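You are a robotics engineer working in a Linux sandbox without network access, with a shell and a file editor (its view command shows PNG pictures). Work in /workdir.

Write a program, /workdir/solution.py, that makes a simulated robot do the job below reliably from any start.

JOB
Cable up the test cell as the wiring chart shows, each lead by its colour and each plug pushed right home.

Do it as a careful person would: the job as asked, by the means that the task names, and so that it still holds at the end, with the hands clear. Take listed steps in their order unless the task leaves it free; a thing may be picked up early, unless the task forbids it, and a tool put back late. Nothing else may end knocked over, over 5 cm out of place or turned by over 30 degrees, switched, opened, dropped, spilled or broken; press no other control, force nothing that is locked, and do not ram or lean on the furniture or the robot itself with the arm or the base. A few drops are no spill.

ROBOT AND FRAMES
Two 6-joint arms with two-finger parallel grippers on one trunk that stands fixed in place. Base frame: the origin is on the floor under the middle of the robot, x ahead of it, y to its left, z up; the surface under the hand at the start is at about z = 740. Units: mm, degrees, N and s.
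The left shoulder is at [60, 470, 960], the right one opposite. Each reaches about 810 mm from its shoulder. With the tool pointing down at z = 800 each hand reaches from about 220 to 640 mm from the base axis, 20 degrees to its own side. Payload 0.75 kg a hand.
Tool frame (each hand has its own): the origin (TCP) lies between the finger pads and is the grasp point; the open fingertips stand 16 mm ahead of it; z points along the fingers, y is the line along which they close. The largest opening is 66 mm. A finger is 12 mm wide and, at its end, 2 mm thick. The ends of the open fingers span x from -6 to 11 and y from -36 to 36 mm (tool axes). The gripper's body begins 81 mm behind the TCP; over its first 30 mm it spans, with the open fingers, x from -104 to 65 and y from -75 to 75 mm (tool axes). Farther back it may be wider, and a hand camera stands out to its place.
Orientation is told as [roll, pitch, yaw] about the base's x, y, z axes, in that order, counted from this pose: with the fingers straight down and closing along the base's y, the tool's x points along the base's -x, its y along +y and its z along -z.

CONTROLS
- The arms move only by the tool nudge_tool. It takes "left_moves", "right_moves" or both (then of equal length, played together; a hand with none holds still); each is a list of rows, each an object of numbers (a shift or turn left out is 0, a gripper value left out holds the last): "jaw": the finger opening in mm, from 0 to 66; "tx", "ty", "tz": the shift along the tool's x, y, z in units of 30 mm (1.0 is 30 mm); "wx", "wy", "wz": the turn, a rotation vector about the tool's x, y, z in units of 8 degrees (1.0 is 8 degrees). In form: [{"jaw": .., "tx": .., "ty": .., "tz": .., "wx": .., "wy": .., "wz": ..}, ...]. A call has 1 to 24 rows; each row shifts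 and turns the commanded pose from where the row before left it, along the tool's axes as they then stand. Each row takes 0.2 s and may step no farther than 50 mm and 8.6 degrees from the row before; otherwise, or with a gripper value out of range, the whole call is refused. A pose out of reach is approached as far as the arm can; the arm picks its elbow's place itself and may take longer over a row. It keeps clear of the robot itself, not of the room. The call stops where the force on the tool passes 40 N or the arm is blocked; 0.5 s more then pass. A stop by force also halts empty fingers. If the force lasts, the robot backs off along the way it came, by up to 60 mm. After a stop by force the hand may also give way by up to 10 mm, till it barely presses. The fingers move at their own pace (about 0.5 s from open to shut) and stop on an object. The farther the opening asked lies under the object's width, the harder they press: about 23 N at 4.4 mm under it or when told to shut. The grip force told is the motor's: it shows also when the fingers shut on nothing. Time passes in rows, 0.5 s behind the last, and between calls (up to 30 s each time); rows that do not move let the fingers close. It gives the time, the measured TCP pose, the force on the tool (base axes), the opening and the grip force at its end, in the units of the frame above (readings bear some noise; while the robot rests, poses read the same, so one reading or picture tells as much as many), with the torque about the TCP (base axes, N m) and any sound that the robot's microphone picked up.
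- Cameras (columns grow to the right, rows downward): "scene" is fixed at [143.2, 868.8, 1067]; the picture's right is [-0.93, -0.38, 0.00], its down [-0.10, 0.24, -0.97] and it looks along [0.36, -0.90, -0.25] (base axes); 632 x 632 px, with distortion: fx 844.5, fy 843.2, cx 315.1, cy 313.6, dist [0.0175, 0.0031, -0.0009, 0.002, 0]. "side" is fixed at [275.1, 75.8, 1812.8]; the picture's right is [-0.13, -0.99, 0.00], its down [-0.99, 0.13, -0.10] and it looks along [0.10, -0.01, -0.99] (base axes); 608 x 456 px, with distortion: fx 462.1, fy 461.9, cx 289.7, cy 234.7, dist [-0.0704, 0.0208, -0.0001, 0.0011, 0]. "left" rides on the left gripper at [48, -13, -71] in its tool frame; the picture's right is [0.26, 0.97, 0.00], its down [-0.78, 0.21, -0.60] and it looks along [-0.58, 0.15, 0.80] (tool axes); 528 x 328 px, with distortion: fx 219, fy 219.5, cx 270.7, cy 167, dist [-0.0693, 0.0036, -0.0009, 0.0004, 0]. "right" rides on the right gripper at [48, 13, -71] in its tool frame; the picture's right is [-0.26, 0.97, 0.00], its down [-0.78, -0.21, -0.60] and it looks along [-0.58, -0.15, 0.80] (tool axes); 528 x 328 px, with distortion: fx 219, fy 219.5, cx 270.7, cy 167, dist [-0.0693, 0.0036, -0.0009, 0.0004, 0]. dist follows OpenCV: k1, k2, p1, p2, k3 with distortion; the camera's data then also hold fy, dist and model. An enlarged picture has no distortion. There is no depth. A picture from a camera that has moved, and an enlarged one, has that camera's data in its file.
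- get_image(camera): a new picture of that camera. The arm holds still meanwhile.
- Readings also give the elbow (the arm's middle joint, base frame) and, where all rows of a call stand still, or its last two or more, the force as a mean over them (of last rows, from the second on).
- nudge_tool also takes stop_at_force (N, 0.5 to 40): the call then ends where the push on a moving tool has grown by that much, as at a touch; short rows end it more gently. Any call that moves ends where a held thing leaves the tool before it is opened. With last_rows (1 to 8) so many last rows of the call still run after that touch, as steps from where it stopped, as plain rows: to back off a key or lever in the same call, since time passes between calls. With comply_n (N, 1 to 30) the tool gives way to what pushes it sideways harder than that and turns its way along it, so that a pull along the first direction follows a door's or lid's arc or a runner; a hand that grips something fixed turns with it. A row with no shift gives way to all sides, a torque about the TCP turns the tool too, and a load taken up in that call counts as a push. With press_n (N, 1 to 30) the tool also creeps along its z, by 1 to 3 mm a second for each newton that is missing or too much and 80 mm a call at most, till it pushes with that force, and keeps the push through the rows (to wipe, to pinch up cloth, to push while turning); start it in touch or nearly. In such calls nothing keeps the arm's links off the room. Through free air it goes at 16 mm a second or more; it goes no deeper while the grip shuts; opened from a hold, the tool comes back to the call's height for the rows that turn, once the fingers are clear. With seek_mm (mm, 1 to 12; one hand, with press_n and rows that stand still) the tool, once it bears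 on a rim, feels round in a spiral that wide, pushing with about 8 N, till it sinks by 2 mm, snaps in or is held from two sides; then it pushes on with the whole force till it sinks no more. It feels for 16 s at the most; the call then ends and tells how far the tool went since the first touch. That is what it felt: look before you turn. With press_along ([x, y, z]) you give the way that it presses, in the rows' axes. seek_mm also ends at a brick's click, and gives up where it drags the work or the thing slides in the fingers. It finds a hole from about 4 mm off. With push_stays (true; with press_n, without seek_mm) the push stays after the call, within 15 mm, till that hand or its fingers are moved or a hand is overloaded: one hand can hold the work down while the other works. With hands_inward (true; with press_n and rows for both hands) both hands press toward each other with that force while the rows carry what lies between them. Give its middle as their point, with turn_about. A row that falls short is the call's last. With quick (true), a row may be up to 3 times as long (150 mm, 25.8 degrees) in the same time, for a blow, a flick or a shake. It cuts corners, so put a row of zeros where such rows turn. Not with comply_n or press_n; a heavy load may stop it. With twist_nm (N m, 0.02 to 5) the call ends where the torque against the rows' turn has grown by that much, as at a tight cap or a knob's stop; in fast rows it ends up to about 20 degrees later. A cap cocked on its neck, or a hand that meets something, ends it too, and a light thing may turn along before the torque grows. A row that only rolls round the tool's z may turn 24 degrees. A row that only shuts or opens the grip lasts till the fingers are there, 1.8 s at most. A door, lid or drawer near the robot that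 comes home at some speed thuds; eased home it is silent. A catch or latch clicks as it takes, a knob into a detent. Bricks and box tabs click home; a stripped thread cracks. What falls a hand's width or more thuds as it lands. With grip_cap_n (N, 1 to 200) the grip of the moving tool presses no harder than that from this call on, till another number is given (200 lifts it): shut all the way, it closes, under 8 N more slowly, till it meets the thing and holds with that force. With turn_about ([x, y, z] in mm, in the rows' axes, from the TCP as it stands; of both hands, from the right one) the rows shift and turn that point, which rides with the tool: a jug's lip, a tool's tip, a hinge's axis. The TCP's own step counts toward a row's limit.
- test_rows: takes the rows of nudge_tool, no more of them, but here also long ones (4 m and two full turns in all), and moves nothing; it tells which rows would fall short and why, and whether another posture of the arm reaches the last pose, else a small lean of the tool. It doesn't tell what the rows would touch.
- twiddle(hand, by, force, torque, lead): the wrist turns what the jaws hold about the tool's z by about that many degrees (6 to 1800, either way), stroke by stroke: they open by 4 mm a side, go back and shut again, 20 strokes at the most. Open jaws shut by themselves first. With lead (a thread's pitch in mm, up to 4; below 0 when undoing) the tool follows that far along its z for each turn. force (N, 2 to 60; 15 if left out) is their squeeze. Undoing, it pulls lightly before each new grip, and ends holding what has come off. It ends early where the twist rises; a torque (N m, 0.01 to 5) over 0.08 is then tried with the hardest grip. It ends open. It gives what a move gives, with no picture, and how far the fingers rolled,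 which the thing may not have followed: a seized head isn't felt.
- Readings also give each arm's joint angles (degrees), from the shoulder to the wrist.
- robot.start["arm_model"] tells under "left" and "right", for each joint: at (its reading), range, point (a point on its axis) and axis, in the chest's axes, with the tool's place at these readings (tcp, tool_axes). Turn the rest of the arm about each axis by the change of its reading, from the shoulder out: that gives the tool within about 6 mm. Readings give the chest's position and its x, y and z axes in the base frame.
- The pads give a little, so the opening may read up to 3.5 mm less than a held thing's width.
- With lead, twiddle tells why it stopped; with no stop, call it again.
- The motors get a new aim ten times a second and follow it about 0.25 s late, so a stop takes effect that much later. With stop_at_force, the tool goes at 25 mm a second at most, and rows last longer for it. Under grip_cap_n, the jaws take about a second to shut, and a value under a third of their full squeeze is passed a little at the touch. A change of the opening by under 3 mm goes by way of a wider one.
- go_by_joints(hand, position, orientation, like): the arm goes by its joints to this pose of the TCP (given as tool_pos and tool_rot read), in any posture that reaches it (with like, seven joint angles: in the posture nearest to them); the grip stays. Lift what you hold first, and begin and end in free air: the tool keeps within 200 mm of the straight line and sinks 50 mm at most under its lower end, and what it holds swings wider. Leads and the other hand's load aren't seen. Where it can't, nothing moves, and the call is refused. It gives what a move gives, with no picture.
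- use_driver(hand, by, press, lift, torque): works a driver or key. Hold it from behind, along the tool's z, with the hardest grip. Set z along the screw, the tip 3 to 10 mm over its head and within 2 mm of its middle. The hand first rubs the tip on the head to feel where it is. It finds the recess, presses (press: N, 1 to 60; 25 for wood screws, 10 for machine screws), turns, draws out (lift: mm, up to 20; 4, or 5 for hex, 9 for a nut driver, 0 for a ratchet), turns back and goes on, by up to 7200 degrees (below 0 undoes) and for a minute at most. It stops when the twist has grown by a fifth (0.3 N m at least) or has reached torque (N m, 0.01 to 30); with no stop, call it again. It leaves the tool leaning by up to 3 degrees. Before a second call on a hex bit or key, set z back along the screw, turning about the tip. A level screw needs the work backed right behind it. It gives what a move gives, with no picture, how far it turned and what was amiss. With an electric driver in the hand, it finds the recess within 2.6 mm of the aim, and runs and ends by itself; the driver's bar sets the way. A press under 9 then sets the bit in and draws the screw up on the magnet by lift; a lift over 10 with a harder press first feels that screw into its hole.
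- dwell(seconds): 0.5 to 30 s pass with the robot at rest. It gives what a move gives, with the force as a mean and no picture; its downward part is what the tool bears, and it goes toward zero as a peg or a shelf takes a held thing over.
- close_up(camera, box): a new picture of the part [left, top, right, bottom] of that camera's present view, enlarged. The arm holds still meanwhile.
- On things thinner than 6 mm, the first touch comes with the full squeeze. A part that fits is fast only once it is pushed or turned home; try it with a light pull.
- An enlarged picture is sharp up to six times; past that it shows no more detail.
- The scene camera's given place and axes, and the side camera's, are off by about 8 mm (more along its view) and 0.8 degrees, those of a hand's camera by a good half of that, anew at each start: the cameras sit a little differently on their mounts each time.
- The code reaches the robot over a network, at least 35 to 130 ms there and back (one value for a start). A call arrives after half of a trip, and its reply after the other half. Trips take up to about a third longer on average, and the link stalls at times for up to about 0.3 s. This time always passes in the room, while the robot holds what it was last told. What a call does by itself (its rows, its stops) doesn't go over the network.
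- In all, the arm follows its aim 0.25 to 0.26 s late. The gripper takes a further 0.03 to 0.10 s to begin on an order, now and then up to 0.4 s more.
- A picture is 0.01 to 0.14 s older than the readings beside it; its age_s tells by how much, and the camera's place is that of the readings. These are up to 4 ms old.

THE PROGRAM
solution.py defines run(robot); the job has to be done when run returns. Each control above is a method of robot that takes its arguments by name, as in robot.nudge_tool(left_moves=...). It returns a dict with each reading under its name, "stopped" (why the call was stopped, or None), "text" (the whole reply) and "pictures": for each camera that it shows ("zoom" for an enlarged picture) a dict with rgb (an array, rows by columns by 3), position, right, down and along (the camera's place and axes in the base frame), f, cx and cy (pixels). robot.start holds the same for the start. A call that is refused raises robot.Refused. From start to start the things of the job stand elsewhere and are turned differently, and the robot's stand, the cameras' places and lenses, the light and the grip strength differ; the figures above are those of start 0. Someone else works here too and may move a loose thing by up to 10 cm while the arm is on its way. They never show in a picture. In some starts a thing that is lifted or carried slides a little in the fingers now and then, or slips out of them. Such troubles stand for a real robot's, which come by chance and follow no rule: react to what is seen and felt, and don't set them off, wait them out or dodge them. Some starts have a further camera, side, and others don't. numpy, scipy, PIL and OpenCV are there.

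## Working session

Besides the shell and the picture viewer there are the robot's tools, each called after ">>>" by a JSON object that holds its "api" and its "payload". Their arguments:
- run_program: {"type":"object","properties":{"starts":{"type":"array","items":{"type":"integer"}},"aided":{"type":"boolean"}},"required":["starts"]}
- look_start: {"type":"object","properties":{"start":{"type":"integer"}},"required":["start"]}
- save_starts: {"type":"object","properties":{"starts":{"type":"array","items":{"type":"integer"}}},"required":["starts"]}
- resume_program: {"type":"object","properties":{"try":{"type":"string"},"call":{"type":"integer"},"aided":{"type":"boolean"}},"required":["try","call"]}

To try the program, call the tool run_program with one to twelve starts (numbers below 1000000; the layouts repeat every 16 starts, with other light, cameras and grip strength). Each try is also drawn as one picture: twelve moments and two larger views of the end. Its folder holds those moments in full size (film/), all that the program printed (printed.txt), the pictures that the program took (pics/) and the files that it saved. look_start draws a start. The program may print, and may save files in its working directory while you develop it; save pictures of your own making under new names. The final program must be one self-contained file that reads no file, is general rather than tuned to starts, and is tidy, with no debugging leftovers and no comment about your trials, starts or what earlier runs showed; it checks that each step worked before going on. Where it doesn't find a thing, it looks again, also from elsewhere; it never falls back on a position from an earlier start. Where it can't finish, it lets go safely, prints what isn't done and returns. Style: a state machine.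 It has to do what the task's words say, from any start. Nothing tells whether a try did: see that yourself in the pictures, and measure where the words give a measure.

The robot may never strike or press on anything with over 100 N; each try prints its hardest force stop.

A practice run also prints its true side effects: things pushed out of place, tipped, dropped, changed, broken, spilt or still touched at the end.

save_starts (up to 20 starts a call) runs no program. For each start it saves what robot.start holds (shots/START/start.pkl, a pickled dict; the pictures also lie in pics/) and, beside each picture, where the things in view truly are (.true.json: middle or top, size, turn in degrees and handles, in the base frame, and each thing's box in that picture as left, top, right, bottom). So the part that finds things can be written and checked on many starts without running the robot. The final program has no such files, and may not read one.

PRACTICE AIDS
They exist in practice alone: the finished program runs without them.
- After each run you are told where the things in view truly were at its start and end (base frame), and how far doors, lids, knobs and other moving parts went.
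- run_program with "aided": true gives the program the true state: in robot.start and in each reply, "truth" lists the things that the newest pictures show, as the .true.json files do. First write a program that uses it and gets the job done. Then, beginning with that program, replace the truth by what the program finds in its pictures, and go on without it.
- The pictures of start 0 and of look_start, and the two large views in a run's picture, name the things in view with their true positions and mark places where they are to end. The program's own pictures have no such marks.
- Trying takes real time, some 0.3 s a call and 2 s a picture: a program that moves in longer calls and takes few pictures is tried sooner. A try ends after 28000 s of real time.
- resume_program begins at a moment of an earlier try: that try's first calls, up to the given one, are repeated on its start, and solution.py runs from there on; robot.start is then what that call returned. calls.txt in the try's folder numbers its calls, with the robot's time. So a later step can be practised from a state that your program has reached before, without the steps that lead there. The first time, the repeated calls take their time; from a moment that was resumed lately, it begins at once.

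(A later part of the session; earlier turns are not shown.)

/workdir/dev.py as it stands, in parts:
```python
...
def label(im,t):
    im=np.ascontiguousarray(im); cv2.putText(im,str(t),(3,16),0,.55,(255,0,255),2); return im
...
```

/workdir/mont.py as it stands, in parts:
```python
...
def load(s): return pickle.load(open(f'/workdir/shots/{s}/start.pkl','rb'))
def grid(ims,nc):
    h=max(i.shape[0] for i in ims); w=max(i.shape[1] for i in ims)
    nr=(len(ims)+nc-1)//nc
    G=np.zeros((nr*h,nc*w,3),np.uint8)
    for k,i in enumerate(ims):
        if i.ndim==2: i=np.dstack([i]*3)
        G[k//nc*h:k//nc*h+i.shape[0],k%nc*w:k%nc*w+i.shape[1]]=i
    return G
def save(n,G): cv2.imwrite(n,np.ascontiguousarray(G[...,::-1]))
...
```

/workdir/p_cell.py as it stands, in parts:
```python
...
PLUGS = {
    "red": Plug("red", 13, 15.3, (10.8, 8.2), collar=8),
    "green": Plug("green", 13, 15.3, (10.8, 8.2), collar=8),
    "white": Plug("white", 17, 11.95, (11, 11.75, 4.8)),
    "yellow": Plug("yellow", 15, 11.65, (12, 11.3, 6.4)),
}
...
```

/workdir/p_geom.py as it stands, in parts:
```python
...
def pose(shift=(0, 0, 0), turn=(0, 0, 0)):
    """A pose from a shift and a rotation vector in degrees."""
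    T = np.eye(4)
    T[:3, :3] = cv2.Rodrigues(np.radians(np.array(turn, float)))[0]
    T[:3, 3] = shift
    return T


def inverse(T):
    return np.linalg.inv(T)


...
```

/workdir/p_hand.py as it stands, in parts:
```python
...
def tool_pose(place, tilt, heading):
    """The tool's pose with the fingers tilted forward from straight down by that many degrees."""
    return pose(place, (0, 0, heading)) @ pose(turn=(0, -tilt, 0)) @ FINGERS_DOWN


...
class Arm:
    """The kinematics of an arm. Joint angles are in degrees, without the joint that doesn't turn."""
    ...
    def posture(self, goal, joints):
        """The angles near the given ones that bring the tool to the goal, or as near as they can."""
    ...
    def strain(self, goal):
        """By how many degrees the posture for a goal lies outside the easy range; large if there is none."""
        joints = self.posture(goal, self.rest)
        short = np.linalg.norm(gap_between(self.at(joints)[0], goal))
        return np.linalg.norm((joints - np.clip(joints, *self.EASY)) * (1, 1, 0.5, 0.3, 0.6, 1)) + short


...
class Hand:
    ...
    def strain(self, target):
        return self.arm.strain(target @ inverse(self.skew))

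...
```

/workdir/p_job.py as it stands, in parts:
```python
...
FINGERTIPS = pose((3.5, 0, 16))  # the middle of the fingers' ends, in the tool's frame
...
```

```bash
cd /workdir && ls shots/1 shots/1/pics; cat mont.py; python3 -c "
exec(open('dev.py').read())
ims=[]
for s in range(16):
    f=glob.glob(f'shots/{s}/pics/*scene.png')[0]
    im=cv2.imread(f)[...,::-1]
    ims.append(label(cv2.resize(im[200:],None,fx=0.78,fy=0.78,interpolation=cv2.INTER_AREA),s))
save('v/m.png',grid(ims,4))
L=pickle.load(open('layouts.pkl','rb'))
for k in range(10,16): print(k,L[k]['plugs'])
"; tail -40 runs/015_start0/calls.txt; cat runs/016_start0/printed.txt | cut -c1-200 | head -70
```

```text
shots/1:
pics
start.pkl

shots/1/pics:
000_left.json
000_left.png
000_left.true.json
000_right.json
000_right.png
000_right.true.json
000_scene.json
000_scene.png
000_scene.true.json
000_side.json
000_side.png
000_side.true.json
import pickle,numpy as np,cv2,sys
def load(s): return pickle.load(open(f'/workdir/shots/{s}/start.pkl','rb'))
def grid(ims,nc):
    h=max(i.shape[0] for i in ims); w=max(i.shape[1] for i in ims)
    nr=(len(ims)+nc-1)//nc
    G=np.zeros((nr*h,nc*w,3),np.uint8)
    for k,i in enumerate(ims):
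        if i.ndim==2: i=np.dstack([i]*3)
        G[k//nc*h:k//nc*h+i.shape[0],k%nc*w:k%nc*w+i.shape[1]]=i
    return G
def save(n,G): cv2.imwrite(n,np.ascontiguousarray(G[...,::-1]))
if __name__=='__main__':
    for cam in ['scene','side']:
        ims=[]
        for s in range(16):
            d=load(s)
            if cam in d['pictures']:
                p=d['pictures'][cam]
                i=p['rgb'].copy(); cv2.putText(i,str(s),(5,30),0,1,(255,0,255),2); ims.append(i)
                print(s,cam,p['position'],p['along'],p['f'],i.shape)
        for k in range(0,len(ims),6): save(f'v/{cam}{k//6}.png',grid(ims[k:k+6],3))
    for s in range(16):
        d=load(s); print(s,d['left_tool_pos'],d['right_tool_pos'],d['chest position'],list(d['pictures']), d['pictures']['left']['f'],d['pictures']['left']['rgb'].shape,d['pictures']['right']['f'], d['arm_model']['left']['point'][1])
10 {('red', (476.0, 392.0, 747.0)): 1.0, ('red', (478.0, 302.0, 747.0)): 1.0, ('green', (465.0, 183.0, 747.0)): 6.0, ('green', (474.0, 93.0, 747.0)): 6.0, ('white', (413.0, -33.0, 746.0)): -33.0, ('white', (365.0, -109.0, 746.0)): -33.0, ('yellow', (381.0, -262.0, 746.0)): 20.0, ('yellow', (411.0, -346.0, 746.0)): 20.0}
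11 {('red', (480.0, 357.0, 747.0)): 3.0, ('red', (485.0, 267.0, 747.0)): 3.0, ('green', (436.0, 191.0, 747.0)): 26.0, ('green', (476.0, 110.0, 747.0)): 26.0, ('white', (387.0, -70.0, 746.0)): 25.0, ('white', (425.0, -151.0, 746.0)): 25.0, ('yellow', (424.0, -284.0, 746.0)): -32.0, ('yellow', (380.0, -364.0, 746.0)): -29.0}
12 {('red', (425.0, 316.0, 747.0)): -46.0, ('red', (359.0, 254.0, 747.0)): -46.0, ('green', (441.0, 160.0, 747.0)): 6.0, ('green', (452.0, 71.0, 747.0)): 7.0, ('white', (467.0, -56.0, 746.0)): -5.0, ('white', (459.0, -146.0, 746.0)): -5.0, ('yellow', (407.0, -221.0, 746.0)): -2.0, ('yellow', (405.0, -311.0, 746.0)): -2.0}
13 {('red', (452.0, 333.0, 747.0)): -30.0, ('red', (407.0, 255.0, 747.0)): -30.0, ('green', (511.0, 145.0, 747.0)): -7.0, ('green', (500.0, 55.0, 747.0)): -7.0, ('white', (471.0, -136.0, 746.0)): -29.0, ('white', (428.0, -215.0, 746.0)): -29.0, ('yellow', (407.0, -266.0, 746.0)): -1.0, ('yellow', (404.0, -356.0, 746.0)): -1.0}
14 {('red', (523.0, 359.0, 747.0)): -37.0, ('red', (468.0, 288.0, 747.0)): -37.0, ('green', (447.0, 112.0, 747.0)): -46.0, ('green', (383.0, 49.0, 747.0)): -46.0, ('white', (454.0, -125.0, 746.0)): -12.0, ('white', (436.0, -213.0, 746.0)): -12.0, ('yellow', (400.0, -304.0, 746.0)): -7.0, ('yellow', (389.0, -393.0, 746.0)): -7.0}
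15 {('red', (486.0, 280.0, 747.0)): -12.0, ('red', (463.0, 193.0, 747.0)): -18.0, ('green', (510.0, 147.0, 747.0)): -7.0, ('green', (502.0, 57.0, 747.0)): -5.0, ('white', (455.0, 13.0, 746.0)): 17.0, ('white', (482.0, -73.0, 746.0)): 17.0, ('yellow', (409.0, -255.0, 746.0)): -26.0, ('yellow', (370.0, -336.0, 746.0)): -26.0}
969 1106.0 s close_up
970 1107.3 s nudge_tool
971 1108.1 s nudge_tool
972 1108.9 s nudge_tool
973 1109.8 s nudge_tool
974 1110.6 s nudge_tool
975 1111.4 s nudge_tool
976 1112.2 s nudge_tool
977 1113.0 s nudge_tool
978 1113.8 s nudge_tool
979 1114.6 s nudge_tool
980 1115.4 s nudge_tool
981 1116.2 s nudge_tool
982 1117.0 s nudge_tool
983 1117.8 s nudge_tool
984 1118.6 s nudge_tool
985 1119.4 s nudge_tool
986 1120.3 s nudge_tool
987 1121.1 s nudge_tool
988 1121.9 s nudge_tool
989 1122.7 s nudge_tool
990 1123.5 s nudge_tool
991 1124.3 s nudge_tool
992 1125.1 s nudge_tool
993 1125.9 s nudge_tool
994 1126.7 s nudge_tool
995 1127.5 s nudge_tool
996 1128.3 s nudge_tool
997 1129.1 s nudge_tool
998 1130.0 s nudge_tool
999 1130.8 s nudge_tool
1000 1131.5 s nudge_tool
1001 1131.6 s close_up
1002 1132.7 s nudge_tool
1003 1133.5 s nudge_tool
1004 1134.3 s nudge_tool
1005 1135.1 s nudge_tool
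1006 1135.9 s nudge_tool
1007 1136.7 s nudge_tool
1008 1137.5 s nudge_tool
go 1.6 real 0.9 lag [ 1.5   1.1   8.4   0.87 -1.4   0.22] jointlag [ 0.12 -1.43  0.21 -0.48 -0.37  0.25] went [ -8.9  -9.8  41.5 -13.5 -41.3  -0.3] fk [0.2  0.16 0.41] [] None
   still 2.4 real 0.5 lag [ 1.1   1.8   8.4   1.07 -1.1   0.07] jointlag [ 0.07 -1.37  0.07  0.01 -0.23  0.04] went [ 0.   0.   0.1 -0.4 -0.1  0.3] fk [0.32 0.07 0.17] [] None
go 4.3 real 1.0 lag [ 3.6   4.3   8.9   0.66 -1.2  -0.13] jointlag [ 0.16 -0.28 -0.99 -0.71  0.25  0.51] went [ 12.5  42.9 -54.2 -11.5  11.9  23.1] fk [0.15 0.14 0.28] [] None
   still 5.1 real 0.5 lag [ 2.5   4.5   8.3   0.81 -0.82 -0.18] jointlag [ 0.14 -0.28 -0.97 -0.24  0.28  0.33] went [ 0.   0.1 -0.1 -0.5  0.   0.2] fk [ 0.45  0.01 -0.18] [] None
go 5.9 real 1.5 lag [ 4.2   2.9   8.7   0.82 -0.72 -0.28] jointlag [-0.13 -0.34 -0.97 -0.09  0.28  0.08] went [-0.2  0.8 -1.1  0.1  0.1 -0.3] fk [ 0.44 -0.06  0.05] [] None
   still 6.8 real 0.5 lag [ 3.9   3.    8.7   0.82 -0.72 -0.18] jointlag [-0.11 -0.39 -0.88 -0.09  0.21  0.03] went [0. 0. 0. 0. 0. 0.] fk [0.14 0.04 0.05] [] None
go 7.6 real 0.5 lag [ 5.8   4.3   9.4   1.15 -0.96 -0.02] jointlag [-0.2  -0.32 -1.11 -0.13 -0.11 -0.09] went [-0.3  1.3 -0.8  0.  -0.1 -0.1] fk [-0.08  0.33  0.08] [] None
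   still 8.4 real 0.5 lag [ 5.5   3.9   9.5   1.06 -0.95 -0.06] jointlag [-0.18 -0.36 -1.04 -0.17 -0.03 -0.04] went [ 0.   0.  -0.1  0.   0.  -0.1] fk [-0.08  0.36  0.72] [] None
go 9.2 real 0.5 lag [ 5.4   3.8   9.5   1.08 -0.85 -0.06] jointlag [-0.21 -0.38 -1.04 -0.05 -0.   -0.14] went [ 0.   0.1  0.   0.  -0.1  0. ] fk [-0.2   0.37 -0.25] [] None
   still 10.0 real 0.5 lag [ 5.3   3.5   9.3   1.08 -0.85 -0.06] jointlag [-0.22 -0.42 -0.91 -0.07 -0.09 -0.1 ] went [0. 0. 0. 0. 0. 0.] fk [-0.3   0.07 -0.45] [] None
nudge 11.4 real 0.8 lag [ 5.    4.4   8.8   1.17 -0.86 -0.12] jointlag [-0.14 -0.29 -1.05 -0.03 -0.1   0.03] went [-0.9  2.1 -2.3  0.  -0.1 -0.9] fk [-0.02  0.2   0.32] [] None
go 13.5 real 2.2 lag [ 2.9   1.1   8.3   0.87 -1.41 -0.32] jointlag [-0.09 -1.51  0.22 -0.17 -0.29  0.45] went [-22.5 -38.5  63.8   4.2 -20.6   4.1] fk [-0.35 -0.1  -0.24] [] None
   still 14.3 real 0.6 lag [ 3.2   1.2   8.3   0.95 -1.46 -0.3 ] jointlag [-0.13 -1.5   0.21 -0.14 -0.39  0.38] went [ 0.  -0.1  0.   0.  -0.1  0. ] fk [0.39 0.39 0.37] [] None
go 15.2 real 0.6 lag [ 0.7  -0.5   0.    0.19 -0.45 -0.1 ] jointlag [-0.09 -0.11  0.28 -0.54 -0.56  0.6 ] went [-0.1  3.4  0.9 -2.8 -5.   3.7] fk [ 0.27 -0.17  0.22] [] None
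   still 16.0 real 0.5 lag [ 0.8  -0.4   0.4   0.19 -0.45 -0.1 ] jointlag [-0.08 -0.16  0.24 -0.49 -0.48  0.55] went [ 0.   0.1  0.1 -0.1 -0.1  0. ] fk [-0.16 -0.45 -0.29] [] None
go 17.6 real 0.9 lag [ 2.2   1.2  10.6   1.2  -1.4   0.29] jointlag [-0.25 -1.22 -0.84  0.4   0.26 -0.64] went [ -3.4 -24.1 -14.   24.1  44.3 -53.1] fk [0.06 0.25 0.21] [] None
   still 18.4 real 1.5 lag [ 2.2   1.1  10.3   1.1  -1.4   0.29] jointlag [-0.21 -1.18 -0.82  0.31  0.25 -0.58] went [0.  0.  0.  0.1 0.1 0. ] fk [-0.4   0.29 -0.08] [] None
refused it found no way there; nothing moved
go 20.6 real 1.2 lag [-0.7   2.    1.1   0.56 -0.3   0.3 ] jointlag [ 0.19 -0.23  0.15  0.41 -0.43 -0.45] went [ 13.5  12.    6.2  16.4 -26.2 -96. ] fk [-0.27 -0.2  -0.31] [] None
   still 21.4 real 0.5 lag [ 0.    2.    1.8   0.56 -0.3   0.3 ] jointlag [ 0.11 -0.22 -0.02  0.38 -0.26 -0.48] went [ 0.1  0.   0.1  0.1 -0.1  0. ] fk [-0.35  0.21 -0.  ] [] None
{'stopped': None, 'text': 'every row is in reach', 'every row is in reach': '', 'pictures': {}}
```

View /workdir/v/m.png

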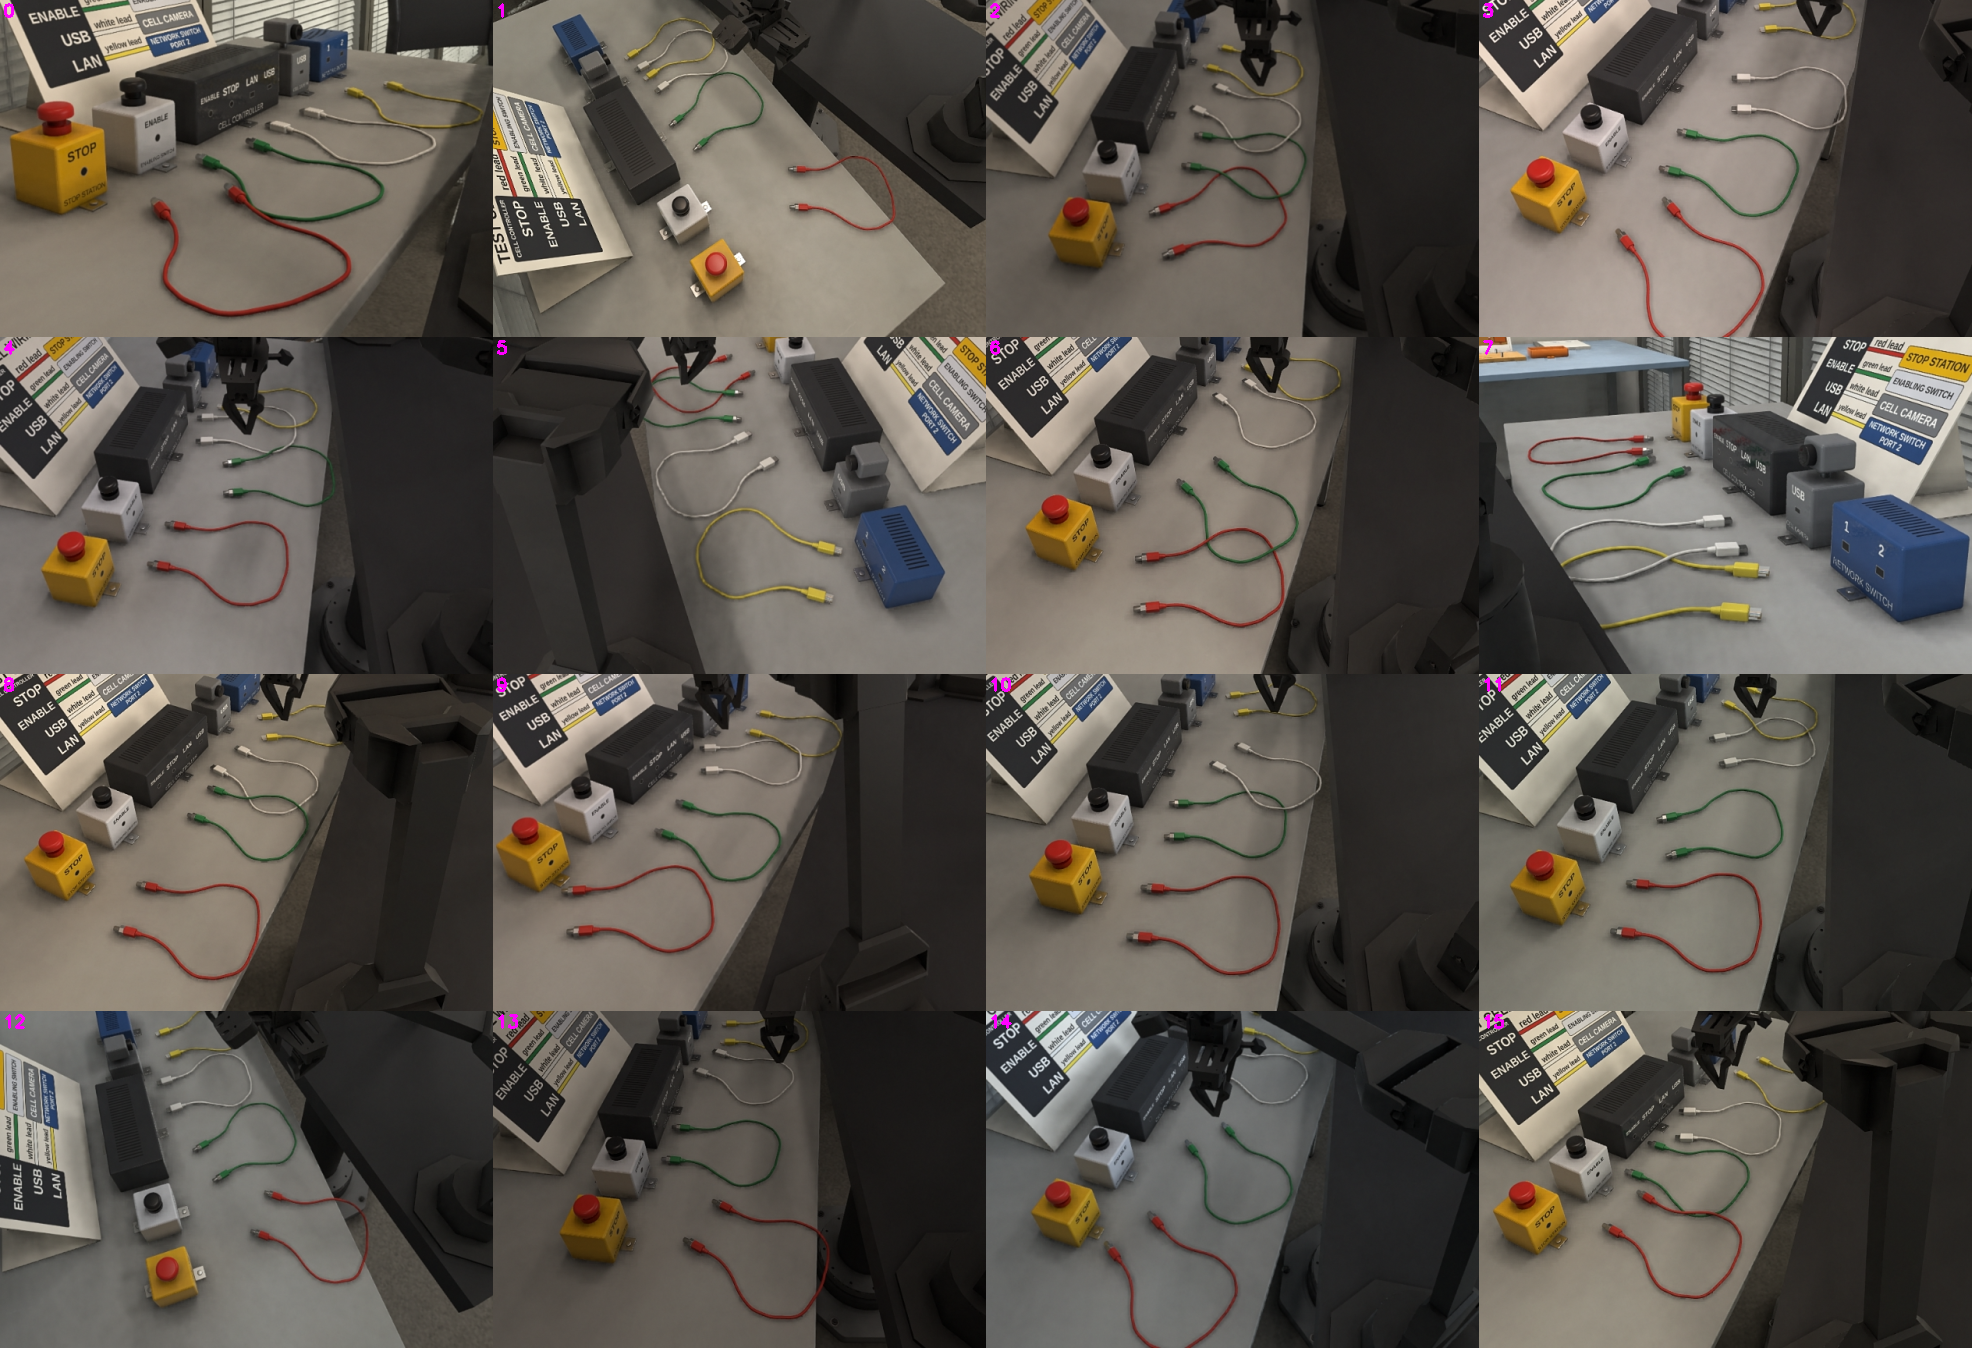

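```bash
cd /workdir && cat > reach4.py <<'EOF'
exec(open('dev.py').read())
d=pickle.load(open('shots/0/start.pkl','rb'))
arms={s:Arm(d['arm_model'][s],pose((0,0,960))) for s in('left','right')}
row=pose((532,-6,780),(0,0,-8))
P=PLUGS['red']
def g(T,tilt,sw=0,lean=0,h=4.5): return T@pose((P.GRIP,0,h-7.5),(lean,0,0))@tool_pose((0,0,0),tilt,sw)@inverse(FINGERTIPS)
for side,ys in(('left',(30,85,205,334)),('right',(-30,-85,-200,-377))):
    for y in ys:
        print(side,y)
        for t in (15,18,22,25,29,33):
            o=[]
            for x in (3,-60,-100):
                T=g(row@pose((x,y,0 if x>-90 else 30)),t); o.append((round(arms[side].strain(T),1),arms[side].posture(T,arms[side].rest).round()))
            print('   ',t,*o)
print('survey')
for side,o in(('left',1),('right',-1)):
    A=arms[side]
    for nm,T in [('tips',tool_pose((330,o*200,900),0,0)),('park',tool_pose((330,o*330,1000),0,0))]+[(f'c{x,y,t}',tool_pose((x,o*y,z),t,0)) for x,y in((310,40),(270,-30),(350,120)) for t,z in((52,890),(38,920))]+[(f'd{y,t}',row@tool_pose((-b,o*y,z),t,0)) for y,b in((260,210),(190,250),(340,230)) for t,z in((52,110),(33,160))]:
        print(side,nm,round(A.strain(T),1),A.posture(T,A.rest).round())
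L=pickle.load(open('layouts.pkl','rb'))
for k in L:
    for (c,p),h in L[k]['plugs'].items():
        side='left' if c in('red','green') else 'right'
        T=pose(p,(0,0,h))@pose((13.5,0,0))
        s={t:round(arms[side].strain(g(T,t)),1) for t in(15,22,29)}
        if s[22]>2: print(k,c,p,h,s,min((round(arms[side].strain(g(T,t,sw,l)),1),abs(sw)+abs(l),t,sw,l) for t in(22,29) for sw in(-20,-10,0,10,20) for l in(-8,0,8)))
EOF
python3 reach4.py
```

```text
left 30
    15 (np.float64(16.2), array([ 47.,  68.,  28., -10.,  73.,  41.])) (np.float64(0.0), array([ 51.,  52.,  60., -12.,  58.,  48.])) (np.float64(0.0), array([ 54.,  43.,  71., -13.,  56.,  52.]))
    18 (np.float64(10.2), array([ 48.,  64.,  37., -12.,  66.,  43.])) (np.float64(0.0), array([ 52.,  50.,  64., -15.,  54.,  51.])) (np.float64(0.0), array([ 55.,  42.,  74., -16.,  53.,  55.]))
    22 (np.float64(4.8), array([ 48.,  60.,  45., -16.,  59.,  47.])) (np.float64(0.0), array([ 53.,  49.,  68., -20.,  49.,  56.])) (np.float64(0.0), array([ 56.,  41.,  77., -22.,  49.,  60.]))
    25 (np.float64(1.6), array([ 49.,  58.,  50., -20.,  54.,  50.])) (np.float64(0.0), array([ 54.,  48.,  71., -25.,  46.,  60.])) (np.float64(0.0), array([ 57.,  40.,  80., -26.,  46.,  65.]))
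    29 (np.float64(0.0), array([ 50.,  56.,  55., -25.,  49.,  56.])) (np.float64(0.0), array([ 55.,  47.,  74., -31.,  43.,  67.])) (np.float64(0.0), array([ 58.,  39.,  83., -33.,  43.,  71.]))
    33 (np.float64(0.0), array([ 51.,  55.,  60., -32.,  45.,  62.])) (np.float64(0.0), array([ 56.,  46.,  77., -39.,  40.,  75.])) (np.float64(0.0), array([ 59.,  38.,  86., -40.,  41.,  79.]))
left 85
    15 (np.float64(0.0), array([ 43.,  56.,  53., -10.,  60.,  39.])) (np.float64(0.0), array([ 46.,  45.,  74., -12.,  50.,  45.])) (np.float64(0.0), array([ 49.,  36.,  84., -13.,  49.,  49.]))
    18 (np.float64(0.0), array([ 43.,  54.,  57., -13.,  55.,  41.])) (np.float64(0.0), array([ 47.,  43.,  78., -16.,  46.,  49.])) (np.float64(0.0), array([ 50.,  35.,  87., -17.,  46.,  53.]))
    22 (np.float64(0.0), array([ 44.,  51.,  63., -17.,  49.,  45.])) (np.float64(0.0), array([ 48.,  42.,  81., -21.,  42.,  54.])) (np.float64(0.0), array([ 51.,  34.,  90., -23.,  42.,  58.]))
    25 (np.float64(0.0), array([ 45.,  50.,  66., -21.,  45.,  49.])) (np.float64(0.0), array([ 49.,  41.,  84., -26.,  39.,  59.])) (np.float64(0.0), array([ 52.,  33.,  92., -28.,  39.,  64.]))
    29 (np.float64(0.0), array([ 46.,  49.,  71., -27.,  40.,  55.])) (np.float64(0.0), array([ 50.,  40.,  87., -34.,  35.,  67.])) (np.float64(0.0), array([ 54.,  33.,  95., -35.,  37.,  72.]))
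    33 (np.float64(0.0), array([ 46.,  47.,  74., -35.,  36.,  63.])) (np.float64(0.0), array([ 51.,  40.,  90., -44.,  33.,  77.])) (np.float64(0.0), array([ 55.,  32.,  98., -44.,  34.,  81.]))
left 205
    15 (np.float64(0.0), array([31., 43., 77., -8., 46., 28.])) (np.float64(0.0), array([ 34.,  34.,  95., -11.,  38.,  34.])) (np.float64(0.0), array([ 37.,  25., 104., -12.,  38.,  37.]))
    18 (np.float64(0.0), array([ 32.,  42.,  81., -11.,  42.,  31.])) (np.float64(0.0), array([ 35.,  33.,  98., -15.,  34.,  38.])) (np.float64(0.0), array([ 38.,  24., 106., -16.,  35.,  41.]))
    22 (np.float64(0.0), array([ 32.,  40.,  85., -15.,  36.,  35.])) (np.float64(0.0), array([ 36.,  32., 101., -21.,  29.,  45.])) (np.float64(0.0), array([ 39.,  23., 110., -22.,  30.,  48.]))
    25 (np.float64(0.0), array([ 33.,  39.,  88., -20.,  32.,  40.])) (np.float64(0.0), array([ 37.,  31., 104., -28.,  26.,  52.])) (np.float64(0.0), array([ 39.,  23., 112., -29.,  27.,  55.]))
    29 (np.float64(0.0), array([ 34.,  38.,  92., -28.,  27.,  48.])) (np.float64(1.4), array([ 38.,  31., 107., -40.,  22.,  64.])) (np.float64(0.3), array([ 41.,  22., 115., -41.,  24.,  68.]))
    33 (np.float64(1.0), array([ 34.,  37.,  95., -40.,  22.,  60.])) (np.float64(2.8), array([ 38.,  30., 110., -57.,  19.,  81.])) (np.float64(1.6), array([ 42.,  22., 118., -56.,  21.,  83.]))
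left 334
    15 (np.float64(0.0), array([17., 37., 89., -4., 39., 11.])) (np.float64(0.0), array([ 18.,  28., 106.,  -5.,  31.,  14.])) (np.float64(0.0), array([ 19.,  19., 115.,  -5.,  32.,  15.]))
    18 (np.float64(0.0), array([17., 36., 92., -5., 34., 12.])) (np.float64(0.0), array([ 18.,  27., 109.,  -7.,  26.,  16.])) (np.float64(0.0), array([ 20.,  18., 117.,  -8.,  27.,  18.]))
    22 (np.float64(0.0), array([17., 35., 96., -7., 28., 15.])) (np.float64(2.2), array([ 19.,  26., 112., -12.,  20.,  21.])) (np.float64(1.6), array([ 20.,  17., 121., -12.,  21.,  23.]))
    25 (np.float64(0.5), array([ 17.,  34.,  99., -10.,  23.,  18.])) (np.float64(4.9), array([ 19.,  26., 115., -17.,  16.,  27.])) (np.float64(4.2), array([ 20.,  16., 123., -18.,  17.,  28.]))
    29 (np.float64(4.3), array([ 18.,  33., 103., -16.,  17.,  24.])) (np.float64(8.3), array([ 19.,  25., 118., -33.,  10.,  42.])) (np.float64(7.5), array([ 21.,  15., 126., -33.,  12.,  43.]))
    33 (np.float64(7.8), array([ 18.,  32., 106., -30.,  11.,  38.])) (np.float64(10.4), array([ 20.,  25., 121., -73.,   7.,  83.])) (np.float64(9.6), array([ 21.,  15., 129., -66.,   8.,  77.]))
right -30
    15 (np.float64(15.6), array([ 48.,  67.,  29., -13.,  75.,  58.])) (np.float64(0.0), array([ 53.,  55.,  53., -14.,  65.,  67.])) (np.float64(0.0), array([ 57.,  48.,  61., -15.,  65.,  70.]))
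    18 (np.float64(11.3), array([ 49.,  65.,  35., -16.,  71.,  61.])) (np.float64(0.0), array([ 54.,  54.,  56., -18.,  62.,  69.])) (np.float64(0.0), array([ 58.,  48.,  63., -18.,  63.,  73.]))
    22 (np.float64(7.1), array([ 50.,  62.,  42., -20.,  66.,  65.])) (np.float64(0.0), array([ 55.,  53.,  59., -23.,  60.,  74.])) (np.float64(0.0), array([ 59.,  47.,  66., -23.,  61.,  77.]))
    25 (np.float64(4.8), array([ 51.,  60.,  45., -24.,  63.,  68.])) (np.float64(0.0), array([ 56.,  53.,  61., -27.,  58.,  77.])) (np.float64(0.0), array([ 60.,  46.,  67., -27.,  60.,  81.]))
    29 (np.float64(2.3), array([ 52.,  59.,  50., -29.,  59.,  72.])) (np.float64(0.0), array([ 58.,  52.,  64., -32.,  56.,  82.])) (np.float64(0.0), array([ 62.,  46.,  69., -32.,  58.,  85.]))
    33 (np.float64(1.0), array([ 53.,  58.,  53., -35.,  57.,  77.])) (np.float64(0.0), array([ 59.,  52.,  66., -38.,  55.,  87.])) (np.float64(0.0), array([ 63.,  46.,  71., -38.,  57.,  90.]))
right -85
    15 (np.float64(0.0), array([ 45.,  52.,  59., -14.,  60.,  59.])) (np.float64(0.0), array([ 50.,  45.,  74., -16.,  54.,  67.])) (np.float64(0.0), array([ 54.,  38.,  80., -16.,  56.,  70.]))
    18 (np.float64(0.0), array([ 46.,  51.,  62., -17.,  57.,  62.])) (np.float64(0.0), array([ 51.,  44.,  76., -20.,  52.,  70.])) (np.float64(0.0), array([ 55.,  38.,  81., -20.,  54.,  74.]))
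    22 (np.float64(0.0), array([ 47.,  50.,  66., -22.,  54.,  66.])) (np.float64(0.0), array([ 53.,  44.,  78., -25.,  50.,  76.])) (np.float64(0.0), array([ 57.,  37.,  84., -25.,  52.,  79.]))
    25 (np.float64(0.0), array([ 48.,  49.,  68., -27.,  51.,  70.])) (np.float64(0.0), array([ 54.,  43.,  80., -30.,  48.,  80.])) (np.float64(0.0), array([ 58.,  37.,  85., -30.,  51.,  83.]))
    29 (np.float64(0.0), array([ 49.,  48.,  71., -33.,  49.,  76.])) (np.float64(0.0), array([ 55.,  43.,  82., -36.,  47.,  86.])) (np.float64(0.0), array([ 59.,  37.,  87., -36.,  50.,  89.]))
    33 (np.float64(0.0), array([ 50.,  48.,  74., -39.,  47.,  83.])) (np.float64(0.0), array([ 56.,  43.,  84., -43.,  46.,  93.])) (np.float64(0.0), array([ 61.,  37.,  89., -42.,  50.,  95.]))
right -200
    15 (np.float64(0.0), array([ 36.,  37.,  90., -15.,  43.,  54.])) (np.float64(0.0), array([ 42.,  30., 102., -18.,  39.,  63.])) (np.float64(0.0), array([ 46.,  23., 108., -18.,  42.,  67.]))
    18 (np.float64(0.0), array([ 37.,  36.,  92., -20.,  41.,  59.])) (np.float64(0.0), array([ 43.,  30., 104., -23.,  37.,  69.])) (np.float64(0.0), array([ 48.,  23., 109., -23.,  40.,  73.]))
    22 (np.float64(0.0), array([ 38.,  35.,  95., -27.,  37.,  66.])) (np.float64(0.0), array([ 45.,  29., 106., -31.,  35.,  77.])) (np.float64(0.0), array([ 49.,  22., 111., -31.,  38.,  80.]))
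    25 (np.float64(0.0), array([ 39.,  34.,  97., -33.,  35.,  72.])) (np.float64(0.0), array([ 46.,  29., 108., -38.,  34.,  84.])) (np.float64(0.0), array([ 51.,  22., 113., -36.,  37.,  87.]))
    29 (np.float64(0.0), array([ 41.,  34., 100., -42.,  33.,  81.])) (np.float64(0.0), array([ 48.,  29., 110., -47.,  33.,  94.])) (np.float64(0.0), array([ 53.,  22., 115., -45.,  37.,  95.]))
    33 (np.float64(0.0), array([ 42.,  34., 102., -52.,  32.,  92.])) (np.float64(0.0), array([ 49.,  29., 112., -57.,  33., 104.])) (np.float64(0.0), array([ 54.,  22., 116., -53.,  37., 104.]))
right -377
    15 (np.float64(0.0), array([ 16.,  23., 117., -13.,  28.,  35.])) (np.float64(0.8), array([ 21.,  16., 129., -19.,  23.,  45.])) (np.float64(0.0), array([ 25.,   6., 136., -18.,  27.,  48.]))
    18 (np.float64(0.1), array([ 17.,  22., 119., -18.,  24.,  40.])) (np.float64(2.7), array([ 22.,  15., 132., -27.,  20.,  54.])) (np.float64(0.1), array([ 26.,   5., 138., -25.,  24.,  56.]))
    22 (np.float64(2.9), array([ 18.,  21., 122., -29.,  19.,  52.])) (np.float64(4.6), array([ 23.,  15., 134., -43.,  16.,  71.])) (np.float64(1.9), array([ 28.,   5., 141., -38.,  21.,  69.]))
    25 (np.float64(4.6), array([ 18.,  21., 124., -41.,  16.,  64.])) (np.float64(5.4), array([ 24.,  14., 136., -59.,  15.,  88.])) (np.float64(2.7), array([ 29.,   4., 142., -50.,  19.,  82.]))
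    29 (np.float64(5.8), array([ 19.,  20., 127., -64.,  14.,  87.])) (np.float64(6.3), array([ 26.,  15., 139., -83.,  16., 113.])) (np.float64(2.9), array([ 31.,   4., 145., -67.,  19., 101.]))
    33 (np.float64(7.9), array([ 20.,  21., 129., -89.,  15., 114.])) (np.float64(10.1), array([  27.,   15.,  141., -102.,   19.,  133.])) (np.float64(4.7), array([ 33.,   5., 147., -84.,  21., 120.]))
survey
left tips 0.0 [ 45.  11. 107.   0.  62.  45.]
left park 0.0 [ 27.  -9. 112.   0.  77.  27.]
left c(310, 40, 52) 0.0 [ 78.  29.  97. -63.  60. 115.]
left c(310, 40, 38) 0.0 [ 74.  24.  91. -43.  60.  94.]
left c(270, -30, 52) 0.0 [ 84.  40.  78. -57.  69. 109.]
left c(270, -30, 38) 0.0 [ 80.  35.  73. -40.  70.  94.]
left c(350, 120, 52) 0.4 [ 69.  20. 114. -71.  51. 120.]
left c(350, 120, 38) 0.0 [ 64.  15. 107. -46.  50.  93.]
left d(260, 52) 10.6 [  49.   -1.  147. -105.   33.  137.]
left d(260, 33) 0.0 [ 42. -10. 132. -33.  34.  58.]
left d(190, 52) 5.1 [ 68.   3. 141. -87.  43. 132.]
left d(190, 33) 0.0 [ 59.  -7. 129. -38.  43.  76.]
left d(340, 52) 18.1 [  32.  -11.  159. -130.   25.  148.]
left d(340, 33) 0.0 [ 27. -21. 142. -21.  29.  34.]
right tips 0.0 [ 45.  11. 107.   0.  62.  45.]
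right park 0.0 [ 27.  -9. 112.   0.  77.  27.]
right c(310, 40, 52) 0.0 [ 78.  29.  97. -63.  60. 115.]
right c(310, 40, 38) 0.0 [ 74.  24.  91. -43.  60.  94.]
right c(270, -30, 52) 0.0 [ 84.  40.  78. -57.  69. 109.]
right c(270, -30, 38) 0.0 [ 80.  35.  73. -40.  70.  94.]
right c(350, 120, 52) 0.4 [ 69.  20. 114. -71.  51. 120.]
right c(350, 120, 38) 0.0 [ 64.  15. 107. -46.  50.  93.]
right d(260, 52) 0.0 [ 74.   5. 138. -70.  56. 134.]
right d(260, 33) 0.0 [ 64.  -7. 129. -40.  55.  95.]
right d(190, 52) 0.0 [ 83.  15. 123. -62.  63. 131.]
right d(190, 33) 0.0 [ 75.   3. 116. -38.  62. 101.]
right d(340, 52) 0.1 [ 77.  -7. 154. -70.  56. 139.]
right d(340, 33) 0.0 [ 63. -23. 143. -39.  55.  93.]
0 red (487.0, 315.0, 747.0) -40.0 {15: np.float64(0.0), 22: np.float64(3.7), 29: np.float64(6.5)} (np.float64(0.0), 8, 22, 0, -8)
0 red (429.0, 246.0, 747.0) -40.0 {15: np.float64(1.2), 22: np.float64(7.6), 29: np.float64(14.2)} (np.float64(0.0), 28, 22, -20, -8)
0 white (466.0, 1.0, 746.0) -16.0 {15: np.float64(36.2), 22: np.float64(14.0), 29: np.float64(11.3)} (np.float64(0.0), 18, 29, 10, 8)
1 red (395.0, 338.0, 747.0) -44.0 {15: np.float64(4.6), 22: np.float64(7.6), 29: np.float64(13.4)} (np.float64(0.0), 18, 22, -10, -8)
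1 red (334.0, 275.0, 747.0) -44.0 {15: np.float64(8.0), 22: np.float64(15.6), 29: np.float64(23.2)} (np.float64(0.8), 28, 22, -20, -8)
1 green (463.0, -15.0, 747.0) 2.0 {15: np.float64(16.9), 22: np.float64(9.4), 29: np.float64(5.6)} (np.float64(0.0), 8, 29, 0, -8)
1 yellow (427.0, -261.0, 746.0) -1.0 {15: np.float64(0.0), 22: np.float64(2.6), 29: np.float64(3.3)} (np.float64(0.0), 8, 22, 0, -8)
2 white (457.0, -16.0, 746.0) -30.0 {15: np.float64(14.9), 22: np.float64(14.3), 29: np.float64(14.9)} (np.float64(0.0), 18, 22, 10, 8)
3 red (479.0, 345.0, 747.0) -33.0 {15: np.float64(0.1), 22: np.float64(5.7), 29: np.float64(9.0)} (np.float64(0.0), 18, 22, -10, -8)
3 red (430.0, 270.0, 747.0) -33.0 {15: np.float64(2.2), 22: np.float64(8.9), 29: np.float64(16.9)} (np.float64(0.0), 28, 22, -20, -8)
3 yellow (378.0, -251.0, 746.0) 22.0 {15: np.float64(4.3), 22: np.float64(9.6), 29: np.float64(18.9)} (np.float64(0.0), 28, 22, -20, -8)
3 yellow (411.0, -334.0, 746.0) 22.0 {15: np.float64(5.6), 22: np.float64(12.5), 29: np.float64(19.8)} (np.float64(2.4), 28, 22, 20, 8)
4 red (497.0, 281.0, 747.0) -8.0 {15: np.float64(0.0), 22: np.float64(3.2), 29: np.float64(7.7)} (np.float64(0.0), 8, 22, 0, 8)
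5 green (432.0, 163.0, 748.0) -26.0 {15: np.float64(0.0), 22: np.float64(3.0), 29: np.float64(8.0)} (np.float64(0.0), 8, 22, 0, 8)
6 red (444.0, 398.0, 747.0) 19.0 {15: np.float64(1.4), 22: np.float64(4.3), 29: np.float64(6.0)} (np.float64(0.0), 8, 22, 0, 8)
6 yellow (386.0, -350.0, 746.0) -21.0 {15: np.float64(1.8), 22: np.float64(2.4), 29: np.float64(3.6)} (np.float64(0.0), 8, 22, 0, -8)
7 red (503.0, 329.0, 747.0) -23.0 {15: np.float64(0.0), 22: np.float64(5.5), 29: np.float64(11.8)} (np.float64(0.0), 28, 22, -20, -8)
7 red (467.0, 246.0, 747.0) -23.0 {15: np.float64(0.0), 22: np.float64(5.5), 29: np.float64(11.6)} (np.float64(0.0), 28, 22, 20, 8)
8 red (453.0, 381.0, 747.0) 5.0 {15: np.float64(2.4), 22: np.float64(7.3), 29: np.float64(12.1)} (np.float64(0.0), 18, 22, 10, 8)
8 red (461.0, 291.0, 747.0) 5.0 {15: np.float64(0.0), 22: np.float64(2.1), 29: np.float64(3.4)} (np.float64(0.0), 8, 22, 0, 8)
8 yellow (378.0, -203.0, 746.0) 24.0 {15: np.float64(1.9), 22: np.float64(7.2), 29: np.float64(11.9)} (np.float64(0.0), 18, 22, -10, -8)
8 yellow (416.0, -285.0, 746.0) 24.0 {15: np.float64(3.8), 22: np.float64(10.5), 29: np.float64(18.1)} (np.float64(1.0), 28, 22, -20, -8)
9 yellow (399.0, -332.0, 746.0) -2.0 {15: np.float64(4.0), 22: np.float64(6.9), 29: np.float64(11.9)} (np.float64(0.0), 18, 22, -10, -8)
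10 red (476.0, 392.0, 747.0) 1.0 {15: np.float64(1.6), 22: np.float64(7.6), 29: np.float64(13.6)} (np.float64(0.0), 28, 22, 20, 8)
10 red (478.0, 302.0, 747.0) 1.0 {15: np.float64(0.0), 22: np.float64(3.2), 29: np.float64(5.5)} (np.float64(0.0), 8, 22, 0, 8)
10 yellow (381.0, -262.0, 746.0) 20.0 {15: np.float64(4.5), 22: np.float64(9.7), 29: np.float64(19.0)} (np.float64(0.0), 28, 22, -20, -8)
10 yellow (411.0, -346.0, 746.0) 20.0 {15: np.float64(5.9), 22: np.float64(12.8), 29: np.float64(20.1)} (np.float64(2.6), 28, 22, 20, 8)
11 red (480.0, 357.0, 747.0) 3.0 {15: np.float64(0.1), 22: np.float64(5.4), 29: np.float64(8.3)} (np.float64(0.0), 18, 22, 10, 8)
11 white (425.0, -151.0, 746.0) 25.0 {15: np.float64(0.0), 22: np.float64(2.5), 29: np.float64(7.0)} (np.float64(0.0), 8, 22, 0, -8)
12 red (425.0, 316.0, 747.0) -46.0 {15: np.float64(2.1), 22: np.float64(6.1), 29: np.float64(9.3)} (np.float64(0.0), 18, 22, -10, -8)
12 red (359.0, 254.0, 747.0) -46.0 {15: np.float64(5.6), 22: np.float64(11.0), 29: np.float64(21.1)} (np.float64(0.0), 28, 22, -20, -8)
12 yellow (405.0, -311.0, 746.0) -2.0 {15: np.float64(2.7), 22: np.float64(5.7), 29: np.float64(8.8)} (np.float64(0.0), 8, 22, 0, -8)
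13 red (452.0, 333.0, 747.0) -30.0 {15: np.float64(2.3), 22: np.float64(8.3), 29: np.float64(15.9)} (np.float64(0.0), 28, 22, -20, -8)
13 red (407.0, 255.0, 747.0) -30.0 {15: np.float64(3.2), 22: np.float64(10.0), 29: np.float64(17.3)} (np.float64(1.3), 28, 22, 20, 8)
13 yellow (407.0, -266.0, 746.0) -1.0 {15: np.float64(0.4), 22: np.float64(3.3), 29: np.float64(4.2)} (np.float64(0.0), 8, 22, 0, -8)
13 yellow (404.0, -356.0, 746.0) -1.0 {15: np.float64(5.0), 22: np.float64(8.5), 29: np.float64(15.7)} (np.float64(0.0), 18, 22, -10, -8)
14 red (468.0, 288.0, 747.0) -37.0 {15: np.float64(0.0), 22: np.float64(5.8), 29: np.float64(9.7)} (np.float64(0.0), 18, 22, -10, -8)
14 yellow (400.0, -304.0, 746.0) -7.0 {15: np.float64(1.6), 22: np.float64(3.8), 29: np.float64(5.3)} (np.float64(0.0), 8, 22, 0, -8)
14 yellow (389.0, -393.0, 746.0) -7.0 {15: np.float64(6.5), 22: np.float64(9.4), 29: np.float64(17.3)} (np.float64(0.0), 28, 22, -20, -8)
15 red (486.0, 280.0, 747.0) -12.0 {15: np.float64(0.0), 22: np.float64(4.5), 29: np.float64(9.3)} (np.float64(0.0), 18, 22, 10, 8)
```

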